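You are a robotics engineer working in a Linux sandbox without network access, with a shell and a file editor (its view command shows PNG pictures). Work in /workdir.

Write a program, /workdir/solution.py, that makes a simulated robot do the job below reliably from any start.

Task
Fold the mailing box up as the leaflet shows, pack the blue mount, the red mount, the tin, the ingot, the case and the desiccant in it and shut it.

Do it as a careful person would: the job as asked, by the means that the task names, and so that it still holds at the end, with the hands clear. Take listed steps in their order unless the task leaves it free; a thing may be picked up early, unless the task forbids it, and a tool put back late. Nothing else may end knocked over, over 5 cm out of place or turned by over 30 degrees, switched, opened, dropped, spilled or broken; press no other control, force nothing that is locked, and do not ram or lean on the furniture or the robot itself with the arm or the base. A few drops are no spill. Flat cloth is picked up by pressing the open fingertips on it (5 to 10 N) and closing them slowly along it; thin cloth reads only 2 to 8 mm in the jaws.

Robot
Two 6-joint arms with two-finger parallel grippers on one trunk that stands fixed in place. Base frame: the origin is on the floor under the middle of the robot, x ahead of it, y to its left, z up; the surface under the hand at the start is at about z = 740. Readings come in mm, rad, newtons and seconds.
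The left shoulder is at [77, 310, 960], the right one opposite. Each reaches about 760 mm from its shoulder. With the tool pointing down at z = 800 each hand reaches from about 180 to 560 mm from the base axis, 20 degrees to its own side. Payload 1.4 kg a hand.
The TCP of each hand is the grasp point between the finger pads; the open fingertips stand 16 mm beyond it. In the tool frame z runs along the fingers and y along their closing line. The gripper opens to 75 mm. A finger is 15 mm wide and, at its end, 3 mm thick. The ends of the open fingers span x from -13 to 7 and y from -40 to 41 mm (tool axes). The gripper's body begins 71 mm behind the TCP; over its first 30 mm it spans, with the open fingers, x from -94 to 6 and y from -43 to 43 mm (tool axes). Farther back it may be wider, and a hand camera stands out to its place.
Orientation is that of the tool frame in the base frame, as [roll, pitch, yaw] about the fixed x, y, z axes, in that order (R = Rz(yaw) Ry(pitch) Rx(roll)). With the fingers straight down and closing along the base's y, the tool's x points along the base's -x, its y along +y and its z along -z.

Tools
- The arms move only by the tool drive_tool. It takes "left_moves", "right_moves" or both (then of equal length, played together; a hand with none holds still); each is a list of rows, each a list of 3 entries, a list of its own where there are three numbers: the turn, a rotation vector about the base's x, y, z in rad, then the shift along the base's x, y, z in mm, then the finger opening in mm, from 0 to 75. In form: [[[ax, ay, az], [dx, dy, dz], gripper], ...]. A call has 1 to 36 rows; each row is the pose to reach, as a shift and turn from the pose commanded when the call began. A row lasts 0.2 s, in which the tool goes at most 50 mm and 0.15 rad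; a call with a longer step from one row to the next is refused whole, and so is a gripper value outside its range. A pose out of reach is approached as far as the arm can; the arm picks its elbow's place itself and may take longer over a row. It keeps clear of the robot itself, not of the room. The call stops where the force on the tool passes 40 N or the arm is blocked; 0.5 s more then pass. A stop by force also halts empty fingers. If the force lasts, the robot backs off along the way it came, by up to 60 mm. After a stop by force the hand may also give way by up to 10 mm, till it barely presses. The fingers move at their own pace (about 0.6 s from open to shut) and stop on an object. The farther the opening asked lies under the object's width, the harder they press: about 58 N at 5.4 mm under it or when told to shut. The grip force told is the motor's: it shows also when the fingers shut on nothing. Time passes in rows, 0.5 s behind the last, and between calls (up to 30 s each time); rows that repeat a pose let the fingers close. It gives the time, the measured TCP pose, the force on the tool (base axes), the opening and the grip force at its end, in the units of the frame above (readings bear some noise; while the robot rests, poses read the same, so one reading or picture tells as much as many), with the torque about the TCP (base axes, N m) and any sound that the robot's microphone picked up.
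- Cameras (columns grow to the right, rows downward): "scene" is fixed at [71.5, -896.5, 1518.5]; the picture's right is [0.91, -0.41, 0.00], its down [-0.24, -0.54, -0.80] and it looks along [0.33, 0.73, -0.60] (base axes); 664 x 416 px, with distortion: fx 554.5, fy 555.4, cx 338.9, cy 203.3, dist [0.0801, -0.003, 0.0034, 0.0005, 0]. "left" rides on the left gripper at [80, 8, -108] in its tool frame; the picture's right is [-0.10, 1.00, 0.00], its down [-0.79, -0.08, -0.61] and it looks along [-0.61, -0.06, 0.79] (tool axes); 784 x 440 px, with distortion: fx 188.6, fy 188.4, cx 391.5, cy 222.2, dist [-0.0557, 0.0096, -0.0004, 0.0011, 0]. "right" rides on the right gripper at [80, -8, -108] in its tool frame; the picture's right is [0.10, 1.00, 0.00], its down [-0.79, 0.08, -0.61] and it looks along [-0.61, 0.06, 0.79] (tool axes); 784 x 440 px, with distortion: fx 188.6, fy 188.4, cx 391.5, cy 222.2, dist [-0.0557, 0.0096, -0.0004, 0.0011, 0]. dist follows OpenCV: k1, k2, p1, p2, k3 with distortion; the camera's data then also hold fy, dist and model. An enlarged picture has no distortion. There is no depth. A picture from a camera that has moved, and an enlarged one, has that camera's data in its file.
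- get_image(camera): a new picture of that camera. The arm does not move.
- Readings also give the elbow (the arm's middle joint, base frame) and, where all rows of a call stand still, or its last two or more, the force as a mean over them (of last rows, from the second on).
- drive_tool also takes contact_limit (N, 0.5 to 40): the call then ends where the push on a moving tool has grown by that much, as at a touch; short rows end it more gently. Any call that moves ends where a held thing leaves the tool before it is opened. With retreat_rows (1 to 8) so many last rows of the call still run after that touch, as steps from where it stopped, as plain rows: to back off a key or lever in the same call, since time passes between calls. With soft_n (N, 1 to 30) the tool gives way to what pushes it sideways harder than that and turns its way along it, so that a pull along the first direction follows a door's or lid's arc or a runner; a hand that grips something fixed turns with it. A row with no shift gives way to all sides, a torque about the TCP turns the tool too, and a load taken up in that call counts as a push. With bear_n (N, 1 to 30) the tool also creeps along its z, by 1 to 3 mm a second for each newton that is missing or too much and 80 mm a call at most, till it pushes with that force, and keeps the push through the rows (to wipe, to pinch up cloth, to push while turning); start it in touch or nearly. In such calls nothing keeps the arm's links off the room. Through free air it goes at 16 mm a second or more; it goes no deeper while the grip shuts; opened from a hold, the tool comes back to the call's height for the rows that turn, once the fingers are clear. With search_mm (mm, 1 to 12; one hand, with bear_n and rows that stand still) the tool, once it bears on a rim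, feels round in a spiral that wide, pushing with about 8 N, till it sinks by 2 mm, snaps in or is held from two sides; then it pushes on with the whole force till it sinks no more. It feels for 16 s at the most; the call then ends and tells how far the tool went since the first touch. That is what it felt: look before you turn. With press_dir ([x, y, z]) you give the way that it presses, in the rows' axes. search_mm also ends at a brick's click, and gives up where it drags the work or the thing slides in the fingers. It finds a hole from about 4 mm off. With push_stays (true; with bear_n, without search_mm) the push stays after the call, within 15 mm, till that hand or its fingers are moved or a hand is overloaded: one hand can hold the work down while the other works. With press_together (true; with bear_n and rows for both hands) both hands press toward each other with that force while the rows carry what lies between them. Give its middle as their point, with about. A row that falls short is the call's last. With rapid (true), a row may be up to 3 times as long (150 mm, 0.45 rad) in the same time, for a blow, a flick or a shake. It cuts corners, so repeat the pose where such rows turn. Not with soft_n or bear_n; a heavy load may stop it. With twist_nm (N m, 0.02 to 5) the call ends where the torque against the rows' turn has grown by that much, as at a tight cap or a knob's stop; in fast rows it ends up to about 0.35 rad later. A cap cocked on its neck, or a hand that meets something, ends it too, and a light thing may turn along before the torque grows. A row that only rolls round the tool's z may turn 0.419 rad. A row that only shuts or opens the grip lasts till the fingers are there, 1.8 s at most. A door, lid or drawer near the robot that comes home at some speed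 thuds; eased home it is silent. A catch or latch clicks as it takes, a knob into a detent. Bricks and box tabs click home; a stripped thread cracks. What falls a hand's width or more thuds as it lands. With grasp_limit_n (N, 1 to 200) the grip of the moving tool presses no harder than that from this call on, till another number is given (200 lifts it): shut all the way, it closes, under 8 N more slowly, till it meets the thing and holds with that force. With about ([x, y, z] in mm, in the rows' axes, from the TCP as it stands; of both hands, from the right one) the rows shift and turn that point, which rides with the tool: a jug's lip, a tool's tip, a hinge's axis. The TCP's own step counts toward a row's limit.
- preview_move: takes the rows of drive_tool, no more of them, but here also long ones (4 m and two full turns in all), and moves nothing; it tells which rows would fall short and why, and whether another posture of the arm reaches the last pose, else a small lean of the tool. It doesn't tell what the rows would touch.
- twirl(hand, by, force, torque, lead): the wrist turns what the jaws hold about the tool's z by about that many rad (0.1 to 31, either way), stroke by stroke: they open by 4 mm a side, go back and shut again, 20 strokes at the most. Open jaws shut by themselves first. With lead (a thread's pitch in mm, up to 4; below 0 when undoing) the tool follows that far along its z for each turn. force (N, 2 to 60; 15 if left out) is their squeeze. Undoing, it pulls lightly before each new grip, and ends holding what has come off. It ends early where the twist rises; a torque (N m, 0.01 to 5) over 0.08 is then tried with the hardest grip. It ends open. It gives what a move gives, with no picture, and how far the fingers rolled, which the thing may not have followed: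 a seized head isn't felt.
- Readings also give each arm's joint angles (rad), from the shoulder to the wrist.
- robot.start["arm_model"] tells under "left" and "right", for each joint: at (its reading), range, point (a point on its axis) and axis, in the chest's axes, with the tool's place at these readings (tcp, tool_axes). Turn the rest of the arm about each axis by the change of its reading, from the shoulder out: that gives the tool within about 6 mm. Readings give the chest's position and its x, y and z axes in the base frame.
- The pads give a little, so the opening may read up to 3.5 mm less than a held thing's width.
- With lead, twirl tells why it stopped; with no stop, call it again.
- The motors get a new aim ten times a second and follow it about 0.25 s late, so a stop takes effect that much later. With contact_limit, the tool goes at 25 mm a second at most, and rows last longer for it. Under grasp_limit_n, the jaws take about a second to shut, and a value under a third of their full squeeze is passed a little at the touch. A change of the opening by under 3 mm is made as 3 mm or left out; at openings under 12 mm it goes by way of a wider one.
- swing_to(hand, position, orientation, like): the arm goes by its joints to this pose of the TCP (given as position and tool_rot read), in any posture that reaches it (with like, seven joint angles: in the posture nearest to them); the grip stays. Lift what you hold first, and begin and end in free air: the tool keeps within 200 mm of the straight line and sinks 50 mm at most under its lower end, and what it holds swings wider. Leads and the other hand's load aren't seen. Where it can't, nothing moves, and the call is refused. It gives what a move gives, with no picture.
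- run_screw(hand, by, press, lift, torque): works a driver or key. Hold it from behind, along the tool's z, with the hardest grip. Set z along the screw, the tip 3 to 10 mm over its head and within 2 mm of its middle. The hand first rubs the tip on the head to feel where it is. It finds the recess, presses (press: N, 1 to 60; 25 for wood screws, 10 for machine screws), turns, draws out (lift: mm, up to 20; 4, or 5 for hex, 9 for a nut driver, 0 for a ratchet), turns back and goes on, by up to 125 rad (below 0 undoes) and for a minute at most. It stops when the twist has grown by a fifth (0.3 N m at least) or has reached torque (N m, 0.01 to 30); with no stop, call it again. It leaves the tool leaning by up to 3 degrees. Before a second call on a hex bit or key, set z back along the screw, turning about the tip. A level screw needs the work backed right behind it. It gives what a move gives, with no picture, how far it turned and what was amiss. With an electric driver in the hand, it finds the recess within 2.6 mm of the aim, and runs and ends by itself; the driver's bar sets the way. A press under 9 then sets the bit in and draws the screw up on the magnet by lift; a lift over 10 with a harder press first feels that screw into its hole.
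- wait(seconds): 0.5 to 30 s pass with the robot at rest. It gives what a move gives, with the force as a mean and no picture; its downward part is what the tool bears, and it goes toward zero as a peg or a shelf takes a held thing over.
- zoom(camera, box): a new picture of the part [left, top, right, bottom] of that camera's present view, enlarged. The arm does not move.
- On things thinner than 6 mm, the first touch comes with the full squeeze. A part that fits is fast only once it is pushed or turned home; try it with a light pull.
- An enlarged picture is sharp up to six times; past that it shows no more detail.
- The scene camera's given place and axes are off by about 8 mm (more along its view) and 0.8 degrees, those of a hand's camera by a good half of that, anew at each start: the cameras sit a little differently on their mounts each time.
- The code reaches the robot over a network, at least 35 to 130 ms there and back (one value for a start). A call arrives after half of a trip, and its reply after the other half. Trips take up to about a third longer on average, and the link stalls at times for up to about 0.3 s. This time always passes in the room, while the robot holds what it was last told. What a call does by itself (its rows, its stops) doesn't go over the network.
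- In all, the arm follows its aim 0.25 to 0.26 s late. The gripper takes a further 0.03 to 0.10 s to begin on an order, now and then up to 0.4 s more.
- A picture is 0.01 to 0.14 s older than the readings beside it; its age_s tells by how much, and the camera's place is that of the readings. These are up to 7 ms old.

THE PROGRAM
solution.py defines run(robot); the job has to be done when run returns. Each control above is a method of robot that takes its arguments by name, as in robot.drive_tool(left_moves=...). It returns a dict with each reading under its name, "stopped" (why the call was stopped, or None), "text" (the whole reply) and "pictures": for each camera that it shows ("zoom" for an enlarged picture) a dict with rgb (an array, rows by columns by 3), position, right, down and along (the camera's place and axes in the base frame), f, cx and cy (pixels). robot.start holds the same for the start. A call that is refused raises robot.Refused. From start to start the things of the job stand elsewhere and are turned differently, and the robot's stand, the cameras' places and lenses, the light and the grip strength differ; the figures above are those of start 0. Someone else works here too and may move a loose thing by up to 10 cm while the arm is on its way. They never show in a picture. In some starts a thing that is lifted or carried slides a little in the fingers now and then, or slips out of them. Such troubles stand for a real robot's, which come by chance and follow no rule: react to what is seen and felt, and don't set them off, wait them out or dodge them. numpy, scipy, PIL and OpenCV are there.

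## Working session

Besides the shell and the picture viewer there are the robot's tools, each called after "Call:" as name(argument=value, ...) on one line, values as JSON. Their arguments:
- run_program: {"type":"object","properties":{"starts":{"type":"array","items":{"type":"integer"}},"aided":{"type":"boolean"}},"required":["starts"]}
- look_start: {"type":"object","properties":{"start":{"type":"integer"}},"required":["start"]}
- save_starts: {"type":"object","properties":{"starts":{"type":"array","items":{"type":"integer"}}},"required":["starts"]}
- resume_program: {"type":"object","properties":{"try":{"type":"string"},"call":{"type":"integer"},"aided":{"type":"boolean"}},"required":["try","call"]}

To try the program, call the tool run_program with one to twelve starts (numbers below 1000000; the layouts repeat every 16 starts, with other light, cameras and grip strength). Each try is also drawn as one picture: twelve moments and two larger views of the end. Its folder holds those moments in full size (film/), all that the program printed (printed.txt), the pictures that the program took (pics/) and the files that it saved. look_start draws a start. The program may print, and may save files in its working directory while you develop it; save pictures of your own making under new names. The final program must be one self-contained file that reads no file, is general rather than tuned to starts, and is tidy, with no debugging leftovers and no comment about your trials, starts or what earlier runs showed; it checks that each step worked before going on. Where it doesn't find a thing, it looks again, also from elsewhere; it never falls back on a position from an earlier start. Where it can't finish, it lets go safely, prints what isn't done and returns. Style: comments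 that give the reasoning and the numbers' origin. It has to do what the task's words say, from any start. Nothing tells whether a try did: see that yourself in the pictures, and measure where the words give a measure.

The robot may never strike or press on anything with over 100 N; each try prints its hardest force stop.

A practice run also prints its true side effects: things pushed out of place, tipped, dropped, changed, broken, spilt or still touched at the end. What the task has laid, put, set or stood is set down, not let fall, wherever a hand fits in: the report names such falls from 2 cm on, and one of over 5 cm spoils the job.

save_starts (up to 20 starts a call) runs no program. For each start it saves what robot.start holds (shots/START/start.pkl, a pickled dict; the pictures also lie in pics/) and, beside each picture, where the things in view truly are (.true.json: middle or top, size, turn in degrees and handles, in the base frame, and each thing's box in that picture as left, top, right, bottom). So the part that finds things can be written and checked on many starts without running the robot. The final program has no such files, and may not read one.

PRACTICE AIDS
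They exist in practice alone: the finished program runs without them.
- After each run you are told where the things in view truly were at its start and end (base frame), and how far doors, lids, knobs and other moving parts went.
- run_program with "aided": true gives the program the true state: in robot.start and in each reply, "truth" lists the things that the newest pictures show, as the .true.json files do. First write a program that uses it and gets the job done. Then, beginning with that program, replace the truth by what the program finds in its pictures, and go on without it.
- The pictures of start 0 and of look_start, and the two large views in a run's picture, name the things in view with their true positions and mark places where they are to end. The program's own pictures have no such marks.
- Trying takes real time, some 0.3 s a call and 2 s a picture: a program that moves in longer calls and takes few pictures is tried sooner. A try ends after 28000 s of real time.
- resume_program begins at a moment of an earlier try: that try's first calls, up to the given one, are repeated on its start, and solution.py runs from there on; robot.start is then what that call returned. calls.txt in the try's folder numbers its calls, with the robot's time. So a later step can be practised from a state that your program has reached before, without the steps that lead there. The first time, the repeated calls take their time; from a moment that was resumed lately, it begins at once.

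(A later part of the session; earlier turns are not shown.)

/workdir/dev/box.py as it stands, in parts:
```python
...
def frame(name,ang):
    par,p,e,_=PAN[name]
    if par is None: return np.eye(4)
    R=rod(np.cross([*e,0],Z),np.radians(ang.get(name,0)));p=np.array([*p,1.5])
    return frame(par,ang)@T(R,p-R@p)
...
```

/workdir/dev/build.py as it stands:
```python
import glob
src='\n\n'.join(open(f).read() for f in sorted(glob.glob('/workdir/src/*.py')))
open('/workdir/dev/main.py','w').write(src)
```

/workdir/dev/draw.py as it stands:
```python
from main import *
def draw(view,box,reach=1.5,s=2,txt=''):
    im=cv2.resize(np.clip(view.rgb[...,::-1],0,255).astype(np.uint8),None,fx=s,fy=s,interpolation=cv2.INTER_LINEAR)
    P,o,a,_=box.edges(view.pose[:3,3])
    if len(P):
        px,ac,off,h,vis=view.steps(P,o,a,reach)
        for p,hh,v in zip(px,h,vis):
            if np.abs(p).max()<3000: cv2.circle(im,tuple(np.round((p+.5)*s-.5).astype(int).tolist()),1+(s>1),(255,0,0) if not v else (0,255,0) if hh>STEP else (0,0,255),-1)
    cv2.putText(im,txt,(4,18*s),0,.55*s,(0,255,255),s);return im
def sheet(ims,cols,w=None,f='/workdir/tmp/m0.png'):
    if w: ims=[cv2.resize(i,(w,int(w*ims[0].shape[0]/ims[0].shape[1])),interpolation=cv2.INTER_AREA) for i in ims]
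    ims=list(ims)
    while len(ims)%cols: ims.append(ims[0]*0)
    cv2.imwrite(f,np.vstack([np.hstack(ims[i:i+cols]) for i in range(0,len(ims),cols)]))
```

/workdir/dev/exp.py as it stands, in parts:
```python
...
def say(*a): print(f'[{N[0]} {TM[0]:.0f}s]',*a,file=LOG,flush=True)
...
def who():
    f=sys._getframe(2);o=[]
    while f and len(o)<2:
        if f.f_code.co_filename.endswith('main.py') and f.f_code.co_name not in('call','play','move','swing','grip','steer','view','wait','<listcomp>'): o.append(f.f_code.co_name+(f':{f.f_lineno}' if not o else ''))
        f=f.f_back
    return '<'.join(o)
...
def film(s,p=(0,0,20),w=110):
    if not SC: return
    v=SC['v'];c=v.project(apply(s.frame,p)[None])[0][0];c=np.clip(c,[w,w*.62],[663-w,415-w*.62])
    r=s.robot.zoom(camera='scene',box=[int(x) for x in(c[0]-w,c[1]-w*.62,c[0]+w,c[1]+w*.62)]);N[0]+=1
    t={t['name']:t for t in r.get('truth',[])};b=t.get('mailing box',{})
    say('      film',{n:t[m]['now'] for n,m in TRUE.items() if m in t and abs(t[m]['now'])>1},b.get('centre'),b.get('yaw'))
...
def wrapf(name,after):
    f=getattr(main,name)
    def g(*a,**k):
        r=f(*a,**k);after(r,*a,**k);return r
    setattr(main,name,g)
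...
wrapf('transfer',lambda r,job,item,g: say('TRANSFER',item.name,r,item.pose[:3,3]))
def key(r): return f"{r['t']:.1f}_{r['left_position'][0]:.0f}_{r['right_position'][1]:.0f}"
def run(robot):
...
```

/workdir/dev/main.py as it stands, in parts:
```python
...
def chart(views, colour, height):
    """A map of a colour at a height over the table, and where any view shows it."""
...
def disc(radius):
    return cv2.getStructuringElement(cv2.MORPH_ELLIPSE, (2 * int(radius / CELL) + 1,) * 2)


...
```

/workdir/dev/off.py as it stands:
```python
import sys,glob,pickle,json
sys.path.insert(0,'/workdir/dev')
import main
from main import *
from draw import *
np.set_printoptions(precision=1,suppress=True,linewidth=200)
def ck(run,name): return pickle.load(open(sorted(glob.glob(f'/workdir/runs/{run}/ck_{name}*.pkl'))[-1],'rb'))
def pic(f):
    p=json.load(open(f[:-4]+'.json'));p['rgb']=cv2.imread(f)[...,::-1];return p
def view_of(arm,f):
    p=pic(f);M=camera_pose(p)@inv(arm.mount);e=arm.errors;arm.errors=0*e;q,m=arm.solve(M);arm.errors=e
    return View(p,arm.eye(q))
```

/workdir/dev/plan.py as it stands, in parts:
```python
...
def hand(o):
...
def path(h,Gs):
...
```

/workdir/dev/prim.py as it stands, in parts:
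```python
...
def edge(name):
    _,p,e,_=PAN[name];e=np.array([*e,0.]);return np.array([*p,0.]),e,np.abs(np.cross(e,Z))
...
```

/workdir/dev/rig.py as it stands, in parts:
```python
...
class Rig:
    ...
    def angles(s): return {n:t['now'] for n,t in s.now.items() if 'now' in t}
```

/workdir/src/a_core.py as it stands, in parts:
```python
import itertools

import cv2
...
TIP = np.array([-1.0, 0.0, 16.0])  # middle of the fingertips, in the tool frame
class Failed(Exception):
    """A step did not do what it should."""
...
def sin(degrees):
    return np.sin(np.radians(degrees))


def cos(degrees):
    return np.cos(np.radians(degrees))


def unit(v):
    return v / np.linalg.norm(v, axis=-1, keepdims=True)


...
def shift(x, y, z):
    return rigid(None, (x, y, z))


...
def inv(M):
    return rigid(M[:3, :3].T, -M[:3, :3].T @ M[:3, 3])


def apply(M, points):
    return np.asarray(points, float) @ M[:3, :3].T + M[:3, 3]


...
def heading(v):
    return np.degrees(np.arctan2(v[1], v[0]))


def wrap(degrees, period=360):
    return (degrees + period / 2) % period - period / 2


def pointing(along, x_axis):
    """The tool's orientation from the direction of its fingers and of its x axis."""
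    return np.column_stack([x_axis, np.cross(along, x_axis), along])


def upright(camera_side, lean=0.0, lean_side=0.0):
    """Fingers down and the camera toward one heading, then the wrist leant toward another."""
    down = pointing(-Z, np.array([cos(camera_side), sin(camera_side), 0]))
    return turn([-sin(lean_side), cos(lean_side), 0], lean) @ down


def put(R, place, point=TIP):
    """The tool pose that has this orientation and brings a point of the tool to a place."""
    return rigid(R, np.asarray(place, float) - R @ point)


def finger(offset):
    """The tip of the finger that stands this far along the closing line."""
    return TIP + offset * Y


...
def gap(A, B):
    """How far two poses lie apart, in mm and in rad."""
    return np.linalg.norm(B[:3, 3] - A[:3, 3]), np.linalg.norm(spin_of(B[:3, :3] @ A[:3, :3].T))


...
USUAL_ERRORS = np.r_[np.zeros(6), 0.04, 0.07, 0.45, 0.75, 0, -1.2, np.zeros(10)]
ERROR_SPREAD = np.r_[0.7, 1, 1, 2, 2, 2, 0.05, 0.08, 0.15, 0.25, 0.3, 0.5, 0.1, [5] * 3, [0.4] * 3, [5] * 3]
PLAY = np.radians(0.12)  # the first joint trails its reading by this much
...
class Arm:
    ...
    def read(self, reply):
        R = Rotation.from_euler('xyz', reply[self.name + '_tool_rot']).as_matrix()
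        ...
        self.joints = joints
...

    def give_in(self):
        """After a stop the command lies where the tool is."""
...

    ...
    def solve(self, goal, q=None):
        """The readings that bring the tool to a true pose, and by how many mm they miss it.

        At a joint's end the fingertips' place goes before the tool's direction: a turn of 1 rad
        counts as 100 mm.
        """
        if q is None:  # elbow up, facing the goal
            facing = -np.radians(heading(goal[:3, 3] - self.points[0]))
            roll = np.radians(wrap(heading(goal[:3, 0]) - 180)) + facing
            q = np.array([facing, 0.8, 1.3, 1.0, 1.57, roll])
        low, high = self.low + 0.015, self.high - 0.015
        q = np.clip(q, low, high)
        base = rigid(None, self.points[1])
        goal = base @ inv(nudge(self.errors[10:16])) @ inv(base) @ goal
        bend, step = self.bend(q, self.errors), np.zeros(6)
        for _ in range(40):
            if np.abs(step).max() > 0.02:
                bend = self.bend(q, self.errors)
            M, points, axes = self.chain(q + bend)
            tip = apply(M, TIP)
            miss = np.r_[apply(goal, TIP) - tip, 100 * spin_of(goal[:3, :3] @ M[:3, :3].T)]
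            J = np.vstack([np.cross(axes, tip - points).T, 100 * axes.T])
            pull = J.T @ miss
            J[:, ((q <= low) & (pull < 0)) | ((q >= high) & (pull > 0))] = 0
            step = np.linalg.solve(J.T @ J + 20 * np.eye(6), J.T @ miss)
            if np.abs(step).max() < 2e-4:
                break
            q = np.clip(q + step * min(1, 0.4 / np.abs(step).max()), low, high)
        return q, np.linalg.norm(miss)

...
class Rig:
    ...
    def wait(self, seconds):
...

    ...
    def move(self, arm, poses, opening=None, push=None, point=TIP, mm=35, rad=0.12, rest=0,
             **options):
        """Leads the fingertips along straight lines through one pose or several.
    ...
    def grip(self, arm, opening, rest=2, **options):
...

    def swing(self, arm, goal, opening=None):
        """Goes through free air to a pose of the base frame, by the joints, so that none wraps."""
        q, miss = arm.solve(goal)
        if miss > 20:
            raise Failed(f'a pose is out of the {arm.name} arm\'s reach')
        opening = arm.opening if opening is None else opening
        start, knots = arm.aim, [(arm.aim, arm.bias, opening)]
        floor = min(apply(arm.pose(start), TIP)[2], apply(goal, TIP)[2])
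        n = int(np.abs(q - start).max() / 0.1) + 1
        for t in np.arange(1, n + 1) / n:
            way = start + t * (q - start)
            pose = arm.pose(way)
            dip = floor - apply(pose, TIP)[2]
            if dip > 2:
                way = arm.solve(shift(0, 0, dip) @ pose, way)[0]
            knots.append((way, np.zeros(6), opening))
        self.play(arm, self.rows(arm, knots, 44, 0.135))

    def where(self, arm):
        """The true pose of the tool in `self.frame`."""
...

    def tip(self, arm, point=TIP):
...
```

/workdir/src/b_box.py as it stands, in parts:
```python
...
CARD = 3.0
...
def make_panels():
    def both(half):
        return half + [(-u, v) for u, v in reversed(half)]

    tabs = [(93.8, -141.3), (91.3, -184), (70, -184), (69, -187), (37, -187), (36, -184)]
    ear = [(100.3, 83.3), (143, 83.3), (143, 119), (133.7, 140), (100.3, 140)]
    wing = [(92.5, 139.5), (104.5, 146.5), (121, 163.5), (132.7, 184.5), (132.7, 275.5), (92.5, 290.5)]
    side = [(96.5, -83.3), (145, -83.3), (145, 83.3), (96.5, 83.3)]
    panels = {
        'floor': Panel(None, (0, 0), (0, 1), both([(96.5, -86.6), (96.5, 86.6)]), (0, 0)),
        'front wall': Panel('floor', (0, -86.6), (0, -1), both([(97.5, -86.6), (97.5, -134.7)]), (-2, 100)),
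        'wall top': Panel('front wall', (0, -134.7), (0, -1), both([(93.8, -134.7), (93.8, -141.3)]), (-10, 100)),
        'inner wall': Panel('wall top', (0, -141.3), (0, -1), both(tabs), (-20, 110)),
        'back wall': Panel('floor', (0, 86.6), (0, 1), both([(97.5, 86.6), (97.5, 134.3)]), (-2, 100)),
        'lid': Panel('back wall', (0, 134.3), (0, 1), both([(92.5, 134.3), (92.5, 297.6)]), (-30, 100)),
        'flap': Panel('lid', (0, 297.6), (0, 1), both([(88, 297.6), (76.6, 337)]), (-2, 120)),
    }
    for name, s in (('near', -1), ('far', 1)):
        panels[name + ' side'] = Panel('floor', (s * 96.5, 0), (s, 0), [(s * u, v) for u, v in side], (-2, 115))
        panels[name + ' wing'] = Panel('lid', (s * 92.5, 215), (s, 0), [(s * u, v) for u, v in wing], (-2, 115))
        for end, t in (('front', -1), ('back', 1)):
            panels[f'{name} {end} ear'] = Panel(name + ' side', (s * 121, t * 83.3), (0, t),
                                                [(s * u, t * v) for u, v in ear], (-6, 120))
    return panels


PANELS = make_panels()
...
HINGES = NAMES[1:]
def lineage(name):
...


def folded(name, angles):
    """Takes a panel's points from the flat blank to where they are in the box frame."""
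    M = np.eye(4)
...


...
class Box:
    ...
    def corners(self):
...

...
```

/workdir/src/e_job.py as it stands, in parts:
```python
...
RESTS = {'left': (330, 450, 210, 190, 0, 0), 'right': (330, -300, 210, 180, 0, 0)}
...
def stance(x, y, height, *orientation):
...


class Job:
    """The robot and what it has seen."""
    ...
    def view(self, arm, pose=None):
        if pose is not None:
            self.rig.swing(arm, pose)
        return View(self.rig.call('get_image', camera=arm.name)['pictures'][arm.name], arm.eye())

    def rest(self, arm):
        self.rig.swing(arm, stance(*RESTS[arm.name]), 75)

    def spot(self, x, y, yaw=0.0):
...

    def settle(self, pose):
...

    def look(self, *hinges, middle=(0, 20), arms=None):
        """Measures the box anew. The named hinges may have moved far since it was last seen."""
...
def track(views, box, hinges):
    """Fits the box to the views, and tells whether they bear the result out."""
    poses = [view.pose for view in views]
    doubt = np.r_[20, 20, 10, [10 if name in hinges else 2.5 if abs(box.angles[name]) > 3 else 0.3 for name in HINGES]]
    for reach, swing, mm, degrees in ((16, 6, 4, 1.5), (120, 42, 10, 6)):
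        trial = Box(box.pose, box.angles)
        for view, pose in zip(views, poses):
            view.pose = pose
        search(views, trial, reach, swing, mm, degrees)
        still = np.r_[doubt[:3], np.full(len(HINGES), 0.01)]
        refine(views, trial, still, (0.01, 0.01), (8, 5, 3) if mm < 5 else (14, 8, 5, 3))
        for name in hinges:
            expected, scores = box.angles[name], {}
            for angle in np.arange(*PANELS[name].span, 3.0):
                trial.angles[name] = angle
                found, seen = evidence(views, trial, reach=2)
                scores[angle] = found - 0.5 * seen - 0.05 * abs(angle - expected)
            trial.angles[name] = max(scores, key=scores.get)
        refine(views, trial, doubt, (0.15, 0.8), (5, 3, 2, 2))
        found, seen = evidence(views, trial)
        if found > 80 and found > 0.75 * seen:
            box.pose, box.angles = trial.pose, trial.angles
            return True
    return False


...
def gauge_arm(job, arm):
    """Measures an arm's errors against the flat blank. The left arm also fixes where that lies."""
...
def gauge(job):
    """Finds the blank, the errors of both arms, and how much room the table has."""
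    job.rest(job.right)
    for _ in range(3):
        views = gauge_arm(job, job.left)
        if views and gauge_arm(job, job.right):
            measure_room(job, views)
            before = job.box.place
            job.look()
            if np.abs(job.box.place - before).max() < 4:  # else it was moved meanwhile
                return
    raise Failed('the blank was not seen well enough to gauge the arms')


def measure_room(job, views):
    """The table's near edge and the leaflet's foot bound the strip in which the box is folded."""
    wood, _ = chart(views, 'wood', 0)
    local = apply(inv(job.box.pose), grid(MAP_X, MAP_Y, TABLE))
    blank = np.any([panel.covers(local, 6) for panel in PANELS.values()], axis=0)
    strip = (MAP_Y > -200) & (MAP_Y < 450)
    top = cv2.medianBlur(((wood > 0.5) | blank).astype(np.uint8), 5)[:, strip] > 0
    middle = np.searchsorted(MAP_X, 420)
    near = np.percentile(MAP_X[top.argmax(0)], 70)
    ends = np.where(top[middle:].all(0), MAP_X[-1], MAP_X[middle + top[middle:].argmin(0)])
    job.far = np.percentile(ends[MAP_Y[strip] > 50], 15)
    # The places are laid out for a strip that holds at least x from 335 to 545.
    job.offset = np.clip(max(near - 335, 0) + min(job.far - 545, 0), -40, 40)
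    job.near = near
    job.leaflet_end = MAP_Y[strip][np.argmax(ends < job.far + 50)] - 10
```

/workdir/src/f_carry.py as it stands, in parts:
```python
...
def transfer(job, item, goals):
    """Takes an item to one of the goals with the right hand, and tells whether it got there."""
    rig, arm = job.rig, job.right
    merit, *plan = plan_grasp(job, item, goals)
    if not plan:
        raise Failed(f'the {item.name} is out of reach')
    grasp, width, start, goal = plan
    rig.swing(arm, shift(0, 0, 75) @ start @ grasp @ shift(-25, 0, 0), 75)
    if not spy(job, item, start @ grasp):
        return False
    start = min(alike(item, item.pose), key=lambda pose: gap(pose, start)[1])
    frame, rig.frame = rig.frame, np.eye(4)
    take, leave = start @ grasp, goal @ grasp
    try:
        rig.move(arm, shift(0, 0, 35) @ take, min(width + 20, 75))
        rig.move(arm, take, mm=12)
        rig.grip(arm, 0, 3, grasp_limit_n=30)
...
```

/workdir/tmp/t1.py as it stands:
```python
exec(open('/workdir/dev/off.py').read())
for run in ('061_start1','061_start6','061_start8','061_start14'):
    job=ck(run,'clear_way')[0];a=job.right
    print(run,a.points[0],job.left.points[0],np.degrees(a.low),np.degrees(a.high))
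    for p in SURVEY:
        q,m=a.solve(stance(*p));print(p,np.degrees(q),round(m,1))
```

```bash
cd /workdir && python3 - <<'E'
import re
p='src/a_core.py';s=open(p).read()
s=s.replace("""            facing = -np.radians(heading(goal[:3, 3] - self.points[0]))
            roll = np.radians(wrap(heading(goal[:3, 0]) - 180)) + facing
            q = np.array([facing, 0.8, 1.3, 1.0, 1.57, roll])
""","""            facing = heading(goal[:3, 3] - self.points[0])
            roll = wrap(facing + 180 - heading(goal[:3, 0]))
            q = np.radians([facing * self.axes[0, 2], 45, 75, 60, 90, roll * self.axes[0, 2]])
""")
open(p,'w').write(s)
E
python3 dev/build.py; python3 tmp/t1.py | grep -c ' 0.0$'
cat > tmp/t2.py <<'E'
exec(open('/workdir/dev/off.py').read())
ims=[]
for run in ('061_start1','061_start6','061_start8','061_start14'):
    job=ck(run,'clear_way')[0]
    V=[view_of(getattr(job,h),f) for h in('left','right') for f in sorted(glob.glob(f'/workdir/runs/{run}/pics/*{h}.png')) if 'zoom' not in f][:]
    w,s=chart(V,'wood',0);im=np.dstack([w*255,w*255,np.where(s,w*255,120)]).astype(np.uint8)
    print(len(V));ims.append(im[::-1,::-1])
sheet(ims,2,800)
E
python3 tmp/t2.py
```

```text
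24
30
30
33
32
```

View /workdir/tmp/m0.png

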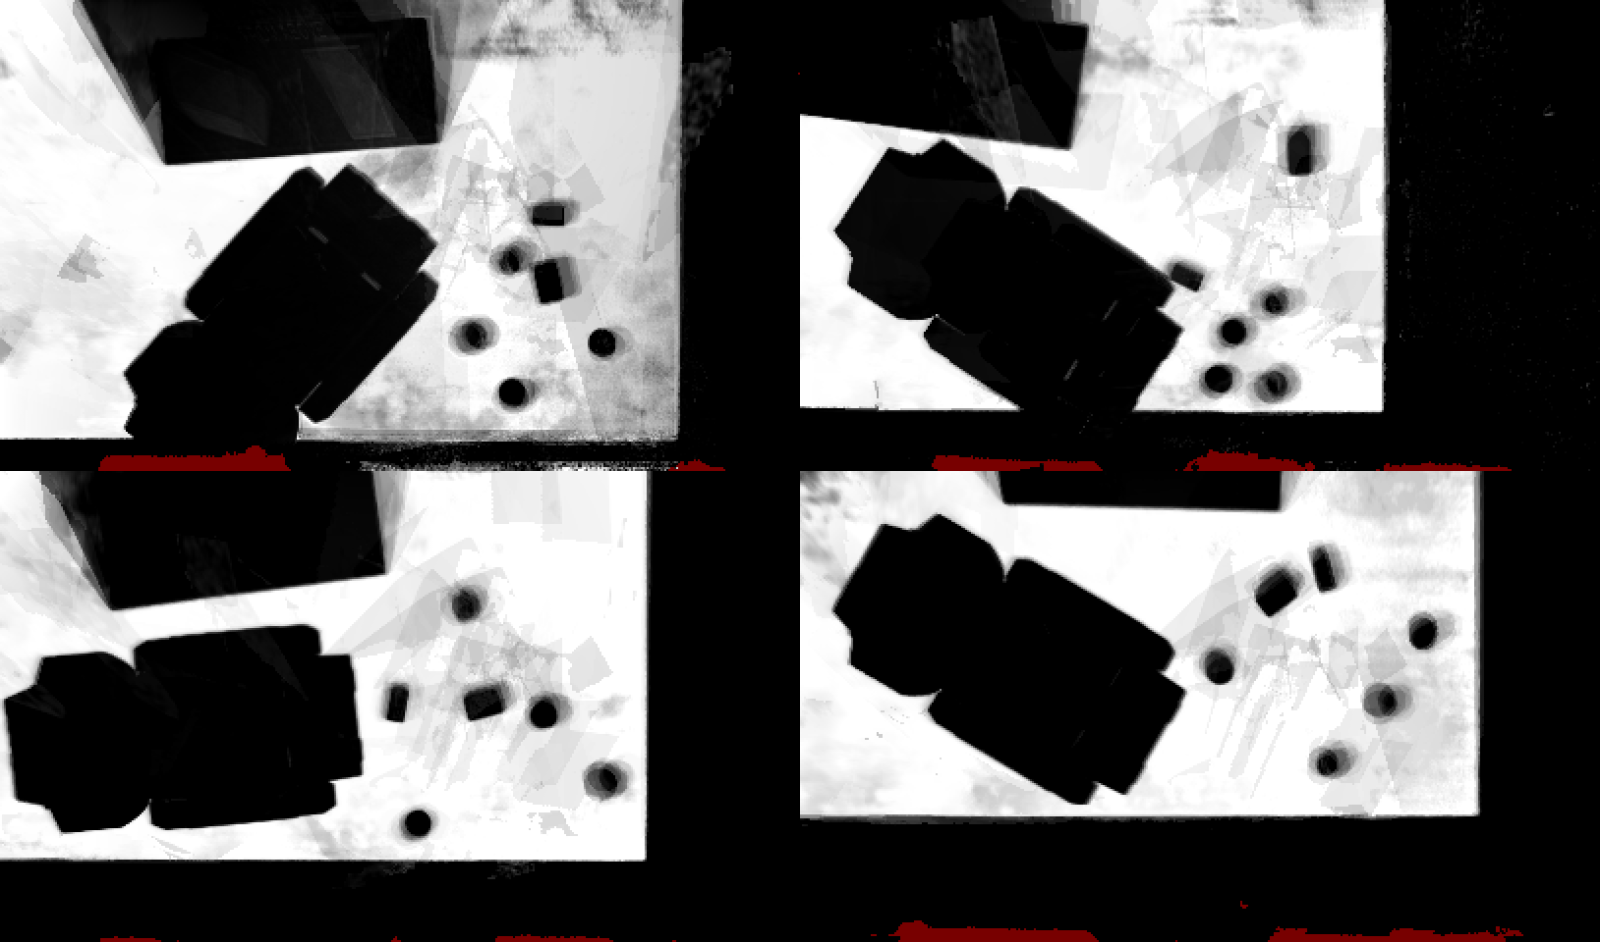

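```bash
cd /workdir && ls old runs | tr '\n' ' '; sed -n 20,67p dev/rig.py; for r in 045 046 047 048 049 050; do echo == $r; grep -h -i 'released\|leaned\|turned\|tilted' runs/${r}*/log.txt | cut -c1-170 | tail -12; done
```

```text
old:  runs: 002_start15 003_start15 004_start15 005_start7 006_start7 007_start7 008_start7 009_start7 010_start7 011_start7 012_start7 013_start7 014_start7 015_start7 016_start7 017_start7 018_start7 019_start7 020_start7 021_start7 022_start7 023_start7 024_start7 025_start7 026_start7 027_start7 028_start7 029_start7 030_start7 031_start7 032_start7 033_start7 034_start7 035_start7 036_start7 037_start7 038_start7 039_start7 040_start7 041_start7 042_start7 043_start7 044_start7 045_start7 046_start7 047_start7 048_start7 049_start7 050_start7 051_start7 052_start7 053_start7 054_start7 055_start7 056_start7 057_start7 058_start7 059_start7 060_start1 060_start14 060_start7 061_start1 061_start14 061_start6 061_start8     def say(s,*a): print(f'[{s.n}]',*a,file=s.log,flush=True)
    def call(s,name,**k):
        r=getattr(s.robot,name)(**k);s.n+=1
        if 'left_position' in r: s.r={a:b for a,b in r.items() if a!='pictures'}
        s.now={t['name'].replace('mailing box ',''):t for t in r.get('truth',[])};s.truth.update(s.now)
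        s.hist.append((s.n,name,k,{a:b for a,b in r.items() if a!='pictures'},{h:s.cmd[h].copy() for h in H},s.r))
        s.keep()
        return r
    def keep(s): s.states[s.n]=pickle.dumps((s.cmd,s.grip,s.kin,s.r,s.st))
    def end(s):
        s.keep();pickle.dump(s.states,open('states.pkl','wb'));pickle.dump(s.hist,open('hist.pkl','wb'))
    def at(s,h): return pose(s.r,h)
    def q(s,h): return np.array(s.r[h+'_joint angles'])[J]
    def go(s,left=None,right=None,gl=None,gr=None,mm=40,rad=.13,hold=0,**kw):
        """left/right: pose or list of way poses (played together)"""
        W={h:(w if isinstance(w,list) else [w]) for h,w in zip(H,(left,right)) if w is not None}
        O={h:[s.grip[h]] for h in H};ops={h:[] for h in H};co=dict(s.grip)
        for h,g in zip(H,(gl,gr)):
            if g is not None:
                O[h]=list(g) if np.ndim(g) else [g];W.setdefault(h,[s.cmd[h]])
                if not np.ndim(g): co[h]=g
        m=max(map(len,W.values()));rows={h:[] for h in W};cur={h:s.cmd[h] for h in W}
        for i in range(m):
            nx={h:W[h][min(i,len(W[h])-1)] for h in W};n=max(nrows(cur[h],nx[h],mm,rad) for h in W)
            for h in W: rows[h]+=[lerp(cur[h],nx[h],(j+1)/n) for j in range(n)]
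            for h in W:
                no=O[h][min(i,len(O[h])-1)];ops[h]+=[co[h]+(no-co[h])*(j+1)/n for j in range(n)];co[h]=no
            cur=nx
        for h in W: rows[h]+=[cur[h]]*hold;ops[h]+=[co[h]]*hold;s.grip[h]=co[h]
        N=len(next(iter(rows.values())))
        for i in range(0,N,36):
            k={h+'_moves':[[tov(P[:3,:3]@s.cmd[h][:3,:3].T).tolist(),(P[:3,3]-s.cmd[h][:3,3]).tolist(),float(np.clip(o,0,75))] for P,o in zip(rows[h][i:i+36],ops[h][i:i+36])] for h in W}
            for h in W: s.cmd[h]=rows[h][i:i+36][-1]
            r=s.call('drive_tool',**k,**kw)
            if r['stopped'] or 'bear_n' in kw or 'soft_n' in kw:
                for h in W: s.cmd[h]=s.at(h)
                s.keep()
            if 'hand out of reach' in r['text']:
                for h in W: s.cmd[h]=s.at(h)
                s.keep();s.say('SHORT',r['text'][r['text'].find('hand out of')-6:][:250])
                if s.strict: raise Short()
            extra=[l for l in r['text'].split('\n') if not any(l.startswith(p) for p in ('t:','left_','right_','chest','left joints','right joints'))]
            s.say('go',*[f"{h[0]} at{s.at(h)[:3,3]} err{s.at(h)[:3,3]-s.cmd[h][:3,3]} {np.degrees(tov(s.at(h)[:3,:3]@s.cmd[h][:3,:3].T))} F{r[h+'_contact_force']} o{r[h+'_opening']}" for h in W],r['stopped'] or '',*[e[:160].replace('hand out of reach, approached as far as the arm can','SHORT') for e in extra])
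            if r['stopped']: break
        return r
    def zoom(s,cam,box): return s.call('zoom',camera=cam,box=[int(b) for b in box])['pictures']['zoom']
    def pic(s,cam): return s.call('get_image',camera=cam)['pictures'][cam]
    def angles(s): return {n:t['now'] for n,t in s.now.items() if 'now' in t}
== 045
== 046
== 047
== 048
== 049
[236]     turned {'near side': 88.7, 'near front ear': 89.6, 'near back ear': 142.4, 'far side': 88.7, 'front wall': 89.5, 'wall top': 80.5, 'inner wall': 98.5} [395, 134
[240]     released {'near side': 88.7, 'near front ear': 89.6, 'near back ear': 83.1, 'far side': 88.7, 'far back ear': -9.8, 'front wall': 89.5, 'wall top': 80.5, 'inner
[247]     turned {'near side': 88.7, 'near front ear': 89.6, 'near back ear': 83.0, 'far side': 88.7, 'far back ear': 146.0, 'front wall': 89.5, 'wall top': 80.5, 'inner 
[251]     released {'near side': 88.7, 'near front ear': 89.6, 'near back ear': 83.0, 'far side': 88.7, 'far back ear': 85.4, 'front wall': 89.5, 'wall top': 80.5, 'inner
[259]     tilted {'near back ear': 89.0, 'far side': 89.6, 'far back ear': 89.1, 'front wall': 89.5, 'wall top': 80.5, 'inner wall': 98.5, 'back wall': 82.9} [400, 209, 8
[263]     released {'near back ear': 83.4, 'far side': 89.5, 'far back ear': 84.6, 'wall top': 80.5, 'back wall': 33.8} [399, 134, 741] 0.0
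[274]     released {'near back ear': 82.3, 'far side': 89.5, 'far back ear': 84.4, 'front wall': 89.5, 'back wall': 27.3, 'far wing': 2.7} [396, 136, 760] 1.0
[284]     released {'near back ear': 82.1, 'far side': 89.5, 'far back ear': 84.3, 'front wall': 89.5, 'back wall': 27.1, 'far wing': 8.8} [393, 136, 761] 2.0
[294]     released {'near back ear': 82.0, 'far side': 89.4, 'far back ear': 84.3, 'wall top': 80.5, 'back wall': 26.0, 'lid': -1.7, 'far wing': 25.8} [393, 134, 755] 2.0
[301]     leaned {'near side': 88.7, 'near back ear': 81.9, 'far side': 89.4, 'far back ear': 84.1, 'back wall': 27.4, 'far wing': 151.5} [397, 141, 781] 2.0
[305]     released {'near back ear': 82.0, 'far side': 89.4, 'far back ear': 84.1, 'wall top': 80.5, 'back wall': 27.2, 'lid': -1.7, 'far wing': 89.2} [399, 132, 743] 3.0
== 050
```

```bash
cd /workdir && for r in $(seq 28 59); do f=$(ls -d runs/0$r*); n=$(grep -c 'leaned\|turned\|tilted' $f/log.txt 2>/dev/null); echo -n "$r:$n "; done; echo; grep -h 'released\|leaned\|turned\|tilted\|pinched\| up \| off \| shut ' runs/04[0-4]*/log.txt | cut -c1-200 | tail -48
```

```text
28:0 29:0 30:1 31:2 32:2 33:1 34:0 35:0 36:0 37:0 38:0 39:2 40:2 41:2 42:0 43:0 44:0 45:0 46:0 47:0 48:0 49:4 50:0 51:2 52:1 53:0 54:0 55:0 56:1 57:0 58:0 59:0 
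[123]     pinched {'near side': 85.6, 'near front ear': 19.7, 'near back ear': -7.2, 'far side': 86.8, 'far front ear': -9.7} [378, 166, 742] 1.0
[126]     turned {'near side': 86.3, 'near front ear': 146.1, 'near back ear': -7.2, 'far side': 86.8, 'far front ear': -9.7} [378, 166, 742] 1.0
[130]     released {'near side': 85.9, 'near front ear': 85.3, 'near back ear': -7.2, 'far side': 86.8, 'far front ear': -9.7} [378, 166, 742] 1.0
[140]     pinched {'near side': 85.8, 'near front ear': 85.2, 'far side': 84.8, 'far front ear': 20.0, 'far back ear': -9.9} [378, 167, 742] 1.0
[143]     turned {'near side': 85.8, 'near front ear': 85.1, 'far side': 86.4, 'far front ear': 132.5, 'far back ear': -9.9, 'front wall': -4.6} [399, 164, 744] -6.0
[147]     released {'near side': 85.8, 'near front ear': 85.1, 'far side': 84.4, 'far front ear': 77.0, 'far back ear': -9.9} [391, 166, 742] -4.0
[140]     pinched {'near side': 85.8, 'near front ear': 85.2, 'far side': 84.9, 'far front ear': 19.3, 'far back ear': -9.9} [379, 167, 742] 1.0
[143]     turned {'near front ear': 85.2, 'far side': 85.5, 'far front ear': 146.1, 'far back ear': -9.9} [379, 167, 742] 1.0
[147]     released {'near side': 85.8, 'near front ear': 85.2, 'far side': 85.2, 'far front ear': 85.2, 'far back ear': -9.9} [379, 167, 742] 1.0
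[157]     tilted {'near side': 90.6, 'near front ear': 87.8, 'near back ear': -7.1, 'far front ear': 84.2, 'front wall': 52.8, 'back wall': -2.1} [401, 129, 811] 0.0
[162]     released {'near side': 85.9, 'near front ear': 84.8, 'near back ear': -7.1, 'far front ear': 84.2, 'front wall': 25.7} [402, 139, 742] 0.0
[180]     released {'near side': 85.9, 'near back ear': -7.1, 'far side': 85.2, 'far back ear': -9.9, 'front wall': 14.8, 'inner wall': 55.0} [402, 139, 741] 0.0
[196]     shut {'near front ear': 90.0, 'far side': 90.6, 'far front ear': 90.0, 'far back ear': -9.8, 'front wall': 90.5, 'wall top': 4.3, 'inner wall': 142.9} [402, 139, 741] 0.0
[198]     shut {'near front ear': 90.2, 'far side': 90.6, 'far front ear': 90.2, 'far back ear': -9.8, 'front wall': 90.7, 'wall top': 4.4, 'inner wall': 143.8} [402, 139, 741] 0.0
[196]     shut {'near side': 89.1, 'near front ear': 90.0, 'near back ear': -7.1, 'far front ear': 90.0, 'far back ear': -9.8, 'front wall': 90.6, 'wall top': 55.7, 'inner wall': 121.9} [401, 134, 741
[198]     shut {'near side': 89.2, 'near front ear': 90.0, 'near back ear': -7.1, 'far front ear': 90.0, 'far back ear': -9.8, 'front wall': 90.6, 'wall top': 57.4, 'inner wall': 121.9} [401, 134, 742
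[170]     up {'near front ear': 89.1, 'near back ear': -7.1, 'far side': 84.4, 'far front ear': 89.0, 'far back ear': -9.9, 'front wall': 86.1, 'wall top': 5.5, 'inner wall': 4.7} [402, 139, 741] 1.0
[170]     up {'near front ear': 88.9, 'far side': 84.4, 'far front ear': 88.9, 'far back ear': -9.9, 'front wall': 85.4, 'wall top': 5.9, 'inner wall': 4.8} [402, 139, 741] 1.0
```

```bash
cd /workdir && python3 - <<'E'
def sub(p,*pairs):
    s=open(p).read()
    for a,b in zip(pairs[::2],pairs[1::2]):
        assert s.count(a)==1,(p,a,s.count(a))
        s=s.replace(a,b)
    open(p,'w').write(s)
open('dev/ed.py','w').write('''def sub(p,*pairs):
    p='/workdir/src/'+p if '/' not in p else p
    s=open(p).read()
    for a,b in zip(pairs[::2],pairs[1::2]):
        assert s.count(a)==1,(p,a,s.count(a))
        s=s.replace(a,b)
    open(p,'w').write(s)
def cut(p,a,b,new):
    """replaces from the start of a up to the start of b (None: the end)"""
    p='/workdir/src/'+p if '/' not in p else p
    s=open(p).read();assert s.count(a)==1,(a,s.count(a));i=s.index(a);j=len(s) if b is None else s.index(b,i+1)
    open(p,'w').write(s[:i]+new+s[j:])
''')
import sys;sys.path.insert(0,'dev')
from ed import *
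sub('a_core.py',"0.3, 0.5, 0.1, [5] * 3,","0.3, 0.5, 0.1, 14, 6, 5,",
"""        q, miss = arm.solve(goal)
        if miss > 20:""","""        q, miss = arm.solve(goal)
        if miss > 60:""")
sub('b_box.py',"(-6, 120))","(-12, 120))")
sub('e_job.py',"""        if pose is not None:
            self.rig.swing(arm, pose)
""","""        if pose is not None:
            self.travel(arm, pose)
""","self.rig.swing(arm, stance(*RESTS[arm.name]), 75)","self.travel(arm, stance(*RESTS[arm.name]), 75)",
"""    def rest(self, arm):""","""    def lifted(self, pose):
        \"\"\"A pose of the base frame, raised if need be till the fingertips clear the box.\"\"\"
        return shift(0, 0, max(0, self.box.corners()[:, 2].max() + 28 - apply(pose, TIP)[2])) @ pose

    def rise(self, arm):
        here = arm.pose(arm.aim)
        if gap(here, self.lifted(here))[0] > 8:
            self.rig.move(arm, inv(self.rig.frame) @ self.lifted(here))

    def travel(self, arm, pose, opening=None):
        \"\"\"Goes over the box to a pose of the base frame.\"\"\"
        self.rise(arm)
        self.rig.swing(arm, self.lifted(pose), opening)
        if gap(pose, self.lifted(pose))[0] > 1:
            self.rig.move(arm, inv(self.rig.frame) @ pose, mm=22)

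    def approach(self, arm, pose, opening):
        self.travel(arm, self.rig.frame @ pose, opening)

    def let_go(self):
        \"\"\"Frees whatever the hands hold or press, and draws them back along the fingers and up.\"\"\"
        for arm in (self.right, self.left):
            arm.give_in()
            if apply(arm.pose(), TIP)[2] < self.box.corners()[:, 2].max() + 20:
                with contextlib.suppress(Failed):
                    self.rig.grip(arm, min(arm.width + 16, 75), grasp_limit_n=200)
                    self.rig.move(arm, self.rig.where(arm) @ shift(0, 0, -45), mm=15)
                with contextlib.suppress(Failed):
                    self.rise(arm)

    def rest(self, arm):""",
"""    doubt = np.r_[20, 20, 10, [10 if name in hinges else 2.5 if abs(box.angles[name]) > 3 else 0.3 for name in HINGES]]
""","""    raised = [any(abs(box.angles[link]) > 5 for link in lineage(name)) for name in HINGES]
    doubt = np.r_[20, 20, 10, np.where(np.isin(HINGES, hinges), 10, np.where(raised, 3, 0.3))]
""",
"""        if views and gauge_arm(job, job.right):
            measure_room(job, views)
            before = job.box.place
            job.look()
            if np.abs(job.box.place - before).max() < 4:""","""        more = views and gauge_arm(job, job.right)
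        if more:
            measure_room(job, views + more)
            before = job.box.place
            job.look()
            if np.abs(job.box.place - before).max() < 7:""",
"""    top = cv2.medianBlur(((wood > 0.5) | blank).astype(np.uint8), 5)[:, strip] > 0
""","""    top = cv2.medianBlur(((wood > 0.5) | blank).astype(np.uint8), 5)
    top = cv2.morphologyEx(top, cv2.MORPH_CLOSE, disc(36))[:, strip] > 0  # closes over the things
""",
"np.argmax(ends < job.far + 50)] - 10","np.argmax(ends < job.far + 80)] - 15")
sub('a_core.py',"import itertools\n","import contextlib\nimport itertools\n")
sub('f_carry.py',"    rig.swing(arm, shift(0, 0, 75) @ start @ grasp @ shift(-25, 0, 0), 75)\n","    rig.grip(arm, 75, 0)\n")
E
cat > src/g_fold.py <<'E'
# ---------------------------------------------------------------- ways to handle card

def spring_back(top):
    """The angle that a crease keeps when it has been held at `top` for 5 s; measured."""
    return (top - 13) / 1.5


def pinch(name, along, out, slant, flip):
    """The tool on the flat blank with a panel between its fingers, which come from its free edge.

    `along` and `out` place the fingertips from the hinge's middle. `slant` turns the tool in the
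    panel's plane, and `flip` (1 or -1) tells to which side the camera stands.
    """
    panel = PANELS[name]
    way = -(cos(slant) * panel.out + sin(slant) * panel.along)
    return put(pointing(way, flip * np.cross(Z, way)), panel.hinge + along * panel.along + out * panel.out)


def repeat(job, what, hinges, done, act, tries=4, **look):
    """Acts and looks till a step is done."""
    for _ in range(tries):
        if done():
            return
        try:
            act()
        except Failed:
            job.let_go()
        job.look(*hinges, **look)
    if not done():
        raise Failed(what)


def slide(job, goal, mm=6.0, degrees=2.5):
    """Slides the box to a pose under the left hand's open fingertips, pressed on its floor."""
    rig, arm = job.rig, job.left

    def there():
        far, angle = gap(job.box.pose, goal)
        return far < mm and np.degrees(angle) < degrees

    def drag():
        start = job.box.pose
        ways = [put(upright(180, lean, 180), (u, 30, CARD)) for lean in (0, 10, 20, 30) for u in (0, -30)]
        press = next((way for way in ways if all(arm.solve(shift(0, 0, z) @ pose @ way)[1] < 1
                                                 for pose in (start, goal) for z in (0, 70))), ways[-1])
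        job.approach(arm, shift(0, 0, 15) @ press, 75)
        rig.move(arm, [press, press], push=[None, -6 * Z], mm=6)
        rig.move(arm, inv(start) @ goal @ press, push=-6 * Z, mm=12, rad=0.05)
        job.settle(goal)
        rig.move(arm, [press, shift(0, 0, 40) @ press], mm=20)

    repeat(job, 'the box could not be slid to its place', [], there, drag, 5)


def carry(job, held, goal):
    """Moves the box over the table by the panel that the left hand holds at the pose `held`."""
    job.rig.move(job.left, [held, inv(job.box.pose) @ goal @ held], mm=15, rad=0.06)
    job.settle(goal)


def clamp(job, arm, poses, opening=0):
    """Shuts the fingers on a panel. Card reads about 1.4 mm, nothing reads 0."""
    job.rig.move(arm, poses, opening, rest=3)
    if arm.width < 0.5:
        raise Failed('no card is in the fingers')


def release(job, arm, pose):
    job.rig.move(arm, pose, 25, rest=1)
    job.rig.move(arm, pose @ shift(0, 0, -50))


def fork(job, name, along, flip):
    """Bends up a panel that lies too flat to be pinched.

    One finger stands on the card inside the crease, the other closes on the panel's edge from
    the table. The hand then leans about the first finger, and the second lifts the edge.
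    """
    rig, arm, panel = job.rig, job.left, PANELS[name]
    angle = max(job.box.angles[name], 0)

    def inner(opening):
        return finger(-np.sign(tool(0, 0, 0)[:3, 1] @ panel.out) * opening / 2)

    def tool(lean, point, height):
        return put((folded(name, {name: 90 + lean}) @ pinch(name, 0, 0, 0, flip))[:3, :3], pivot + height * Z, point * np.ones(3))

    pivot = panel.hinge + along * panel.along + (panel.length * cos(angle) + 6 - 75) * panel.out + CARD / 2 * Z
    point = inner(75)
    job.approach(arm, tool(-4, point, 20 + panel.length * sin(angle)), 75)
    rig.move(arm, [tool(-4, point, 0)] * 2, push=[-2 * Z, -2 * Z], point=point, mm=12)
    rig.move(arm, tool(-4, point, 0), push=-24 * Z, point=point, mm=10, rad=0.03)
    for rest in (8, 0, 0, 0, 0):
        before = arm.width
        rig.grip(arm, 0, rest, grasp_limit_n=10)
        if before - arm.width < 1:
            break
    pivot, point = pivot + (75 - arm.width) / 2 * panel.out, inner(arm.width)
    rig.move(arm, tool(30, point, 0), push=-24 * Z, point=point, rad=0.08, rest=10)
    point = inner(arm.width)
    rig.move(arm, tool(30, point, 0), 75, push=-3 * Z, point=point, rest=2, grasp_limit_n=200)
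    rig.move(arm, tool(15, point, 50))


def scoop(job, name, along, slant, flip):
    """Pinches a half raised panel from above: the closing outer finger stands it upright.

    Gives how far from the hinge the fingertips hold it.
    """
    rig, arm, panel = job.rig, job.left, PANELS[name]
    angle, low = job.box.angles[name], 7.5 * sin(abs(slant))
    reach, rise = panel.length * cos(angle), panel.length * sin(angle) - CARD / 2
    tool = folded(name, {name: 90}) @ pinch(name, along, 0, slant, flip)

    def at(out, height):
        return shift(*(out * panel.out + (height + low - CARD / 2) * Z)) @ tool

    job.approach(arm, at(reach / 2, rise + 20), reach + 16)
    rig.move(arm, at(reach / 2, CARD), push=-2 * Z, mm=12)
    # The hand rises as it shuts, so that the panel's edge stays at one height on the finger.
    widths = [share * reach for share in (1, 0.75, 0.5, 0.3)]
    edges = [panel.length * unit(np.array([width, rise])) for width in widths]
    way = [at(out - width / 2, height - rise + 0.5) for (out, height), width in zip(edges, widths)]
    clamp(job, arm, way + [at(8, edges[-1][1] - rise + 3.5)] * 2, widths + [0, 0])
    return rig.tip(arm)[2] - CARD / 2


def grab(job, name, along, out, slant, flip):
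    """Pinches a panel that stands more or less upright; gives the tool's pose."""
    held = folded(name, {name: min(90, job.box.angles[name] + 4)}) @ pinch(name, along, out, slant, flip)
    job.approach(job.left, held @ shift(0, 0, -55), 30)
    job.rig.move(job.left, held, mm=20)
    clamp(job, job.left, held)
    return held


def stand_up(job, name, along, slant, flip, top, fork_at, lean_at, end_at):
    """One move toward raising a side, a wing or the flap, as its present angle allows."""
    rig, arm, angle = job.rig, job.left, job.box.angles[name]
    if angle < 22:
        slide(job, fork_at, 14, 6)
        fork(job, name, 10, flip)
        job.box.angles[name] = angle + 10
        return
    if angle < 58:
        out = scoop(job, name, along, slant, flip)
    else:
        out = PANELS[name].length - 26
        grab(job, name, along, out, slant, flip)

    def at(angle):
        return folded(name, {name: angle}) @ pinch(name, along, out, slant, flip)

    carry(job, at(90), lean_at)
    rig.move(arm, [at(a) for a in np.linspace(90, top, 5)], push=-2 * Z, rad=0.08)
    rig.wait(6)
    job.box.angles[name] = rest = spring_back(top)
    rig.move(arm, [at(a) for a in np.linspace(top, rest, 5)[1:]], push=-Z, rad=0.1)
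    carry(job, at(rest), end_at)
    release(job, arm, at(rest))


def hold(job, arm, place, R, force):
    """Holds the box down with the shut fingers of one hand."""
    pose = put(R, (*place, CARD))
    job.approach(arm, shift(0, 0, 15) @ pose, 0)
    job.rig.move(arm, [pose, pose], push=[-2 * Z, -force * Z], mm=8)


def unhold(job, arm):
    job.rig.move(arm, shift(0, 0, 30) @ job.rig.where(arm), mm=20)


def turn_ear(job, side, end):
    """Pinches an ear from above and turns it inward, well past square."""
    rig, arm, name = job.rig, job.left, f'{side} {end} ear'
    s, flip = 1 if side == 'far' else -1, 1 if end == 'front' else -1
    now, stand = job.box.angles[name], min(86, job.box.angles[side + ' side'] + 4)

    def at(angle):
        return folded(name, {side + ' side': stand, name: angle}) @ pinch(name, 5 * s, 42, 90 * s, flip)

    first = max(now, 20 if end == 'front' else 0)  # the wrist's roll does not reach a straight front ear
    over = shift(*0.7 * (apply(at(now), TIP) - apply(at(first), TIP))) @ at(first)
    job.approach(arm, shift(0, 0, 50) @ over, 36)
    rig.move(arm, over, mm=20)
    clamp(job, arm, at(first))
    rig.move(arm, [at(a) for a in np.linspace(first, 147, 9)[1:]], rad=0.13)
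    rig.wait(5)
    job.box.angles[name] = rest = spring_back(147)
    rig.move(arm, [at(a) for a in np.linspace(147, rest, 4)[1:]], rad=0.13)
    release(job, arm, at(rest))


def tipped(wall, angle):
    """The box's tray, tipped up about the hinge of its front or back wall."""
    return inv(folded(wall, {wall: angle}))
E
cat > src/h_steps.py <<'E'
# ---------------------------------------------------------------- the leaflet's steps

def fold_far_side(job):
    job.look()
    home = job.spot(370, 187)
    repeat(job, 'the far side is not up', ['far side'], lambda: job.box.angles['far side'] > 82,
           lambda: stand_up(job, 'far side', 20, 0, -1, 149, home, home, job.spot(420, 187)), 9)


def fold_near_side(job):
    repeat(job, 'the near side is not up', ['near side'], lambda: job.box.angles['near side'] > 82,
           lambda: stand_up(job, 'near side', -40, 30, 1, 149, job.spot(420, 187), job.spot(385, 160, 27),
                            job.spot(380, 166)), 9)


def fold_front_ears(job):
    for side, u, holder in (('near', 60, upright(180, 45, -85)), ('far', -60, upright(155, 45, -100))):
        def act():
            slide(job, job.spot(380, 166), 20, 6)
            hold(job, job.right, (u, -165), holder, 8)
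            turn_ear(job, side, 'front')
            unhold(job, job.right)
            job.rest(job.right)

        name = side + ' front ear'
        repeat(job, f'the {name} is not folded', [name], lambda: job.box.angles[name] > 74, act)


def crease_front_wall(job):
    """Tips the tray over the front wall, which then stands off the table far enough for a finger."""
    def act():
        held = grab(job, 'near side', -35, 22, 32, 1)
        carry(job, held, job.spot(400, 170))
        job.rig.move(job.left, [tipped('front wall', a) @ held for a in np.linspace(0, 55, 7)], push=-2 * Z, rad=0.08)
        job.rig.wait(4)
        job.rig.move(job.left, [tipped('front wall', a) @ held for a in np.linspace(55, 0, 5)[1:]], rad=0.1)
        job.box.angles['front wall'] = spring_back(55)
        carry(job, held, job.spot(400, 135))
        release(job, job.left, held)

    repeat(job, 'the front wall is not creased', ['front wall'], lambda: job.box.angles['front wall'] > 19, act)
E
cat > src/z_run.py <<'E'
# ---------------------------------------------------------------- the job

STEPS = [gauge, clear_way, fold_far_side, fold_near_side, fold_front_ears, crease_front_wall]
E
cat > dev/cfg.py <<'E'
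FILM=[]
TOL=2
NEXT='fold_front_wall'
def steps(m,S,first): return S[first:]
E
python3 - <<'E'
import sys;sys.path.insert(0,'/workdir/dev')
from ed import *
sub('/workdir/dev/exp.py',"def key(r)","""_lg=Job.let_go
def lg(s): say('LETGO',repr(sys.exc_info()[1]),[f.name+':'+str(f.lineno) for f in traceback.extract_tb(sys.exc_info()[2])][1:]);film(s.rig);_lg(s)
Job.let_go=lg
wrapf('fork',lambda r,job,n,*a: say('FORK',n))
def key(r)""","'view','wait',","'view','wait','travel','approach','rise','clamp',")
E
python3 dev/build.py && python3 -c "import sys;sys.path.insert(0,'dev');import main"
```

```text
(no output)
```

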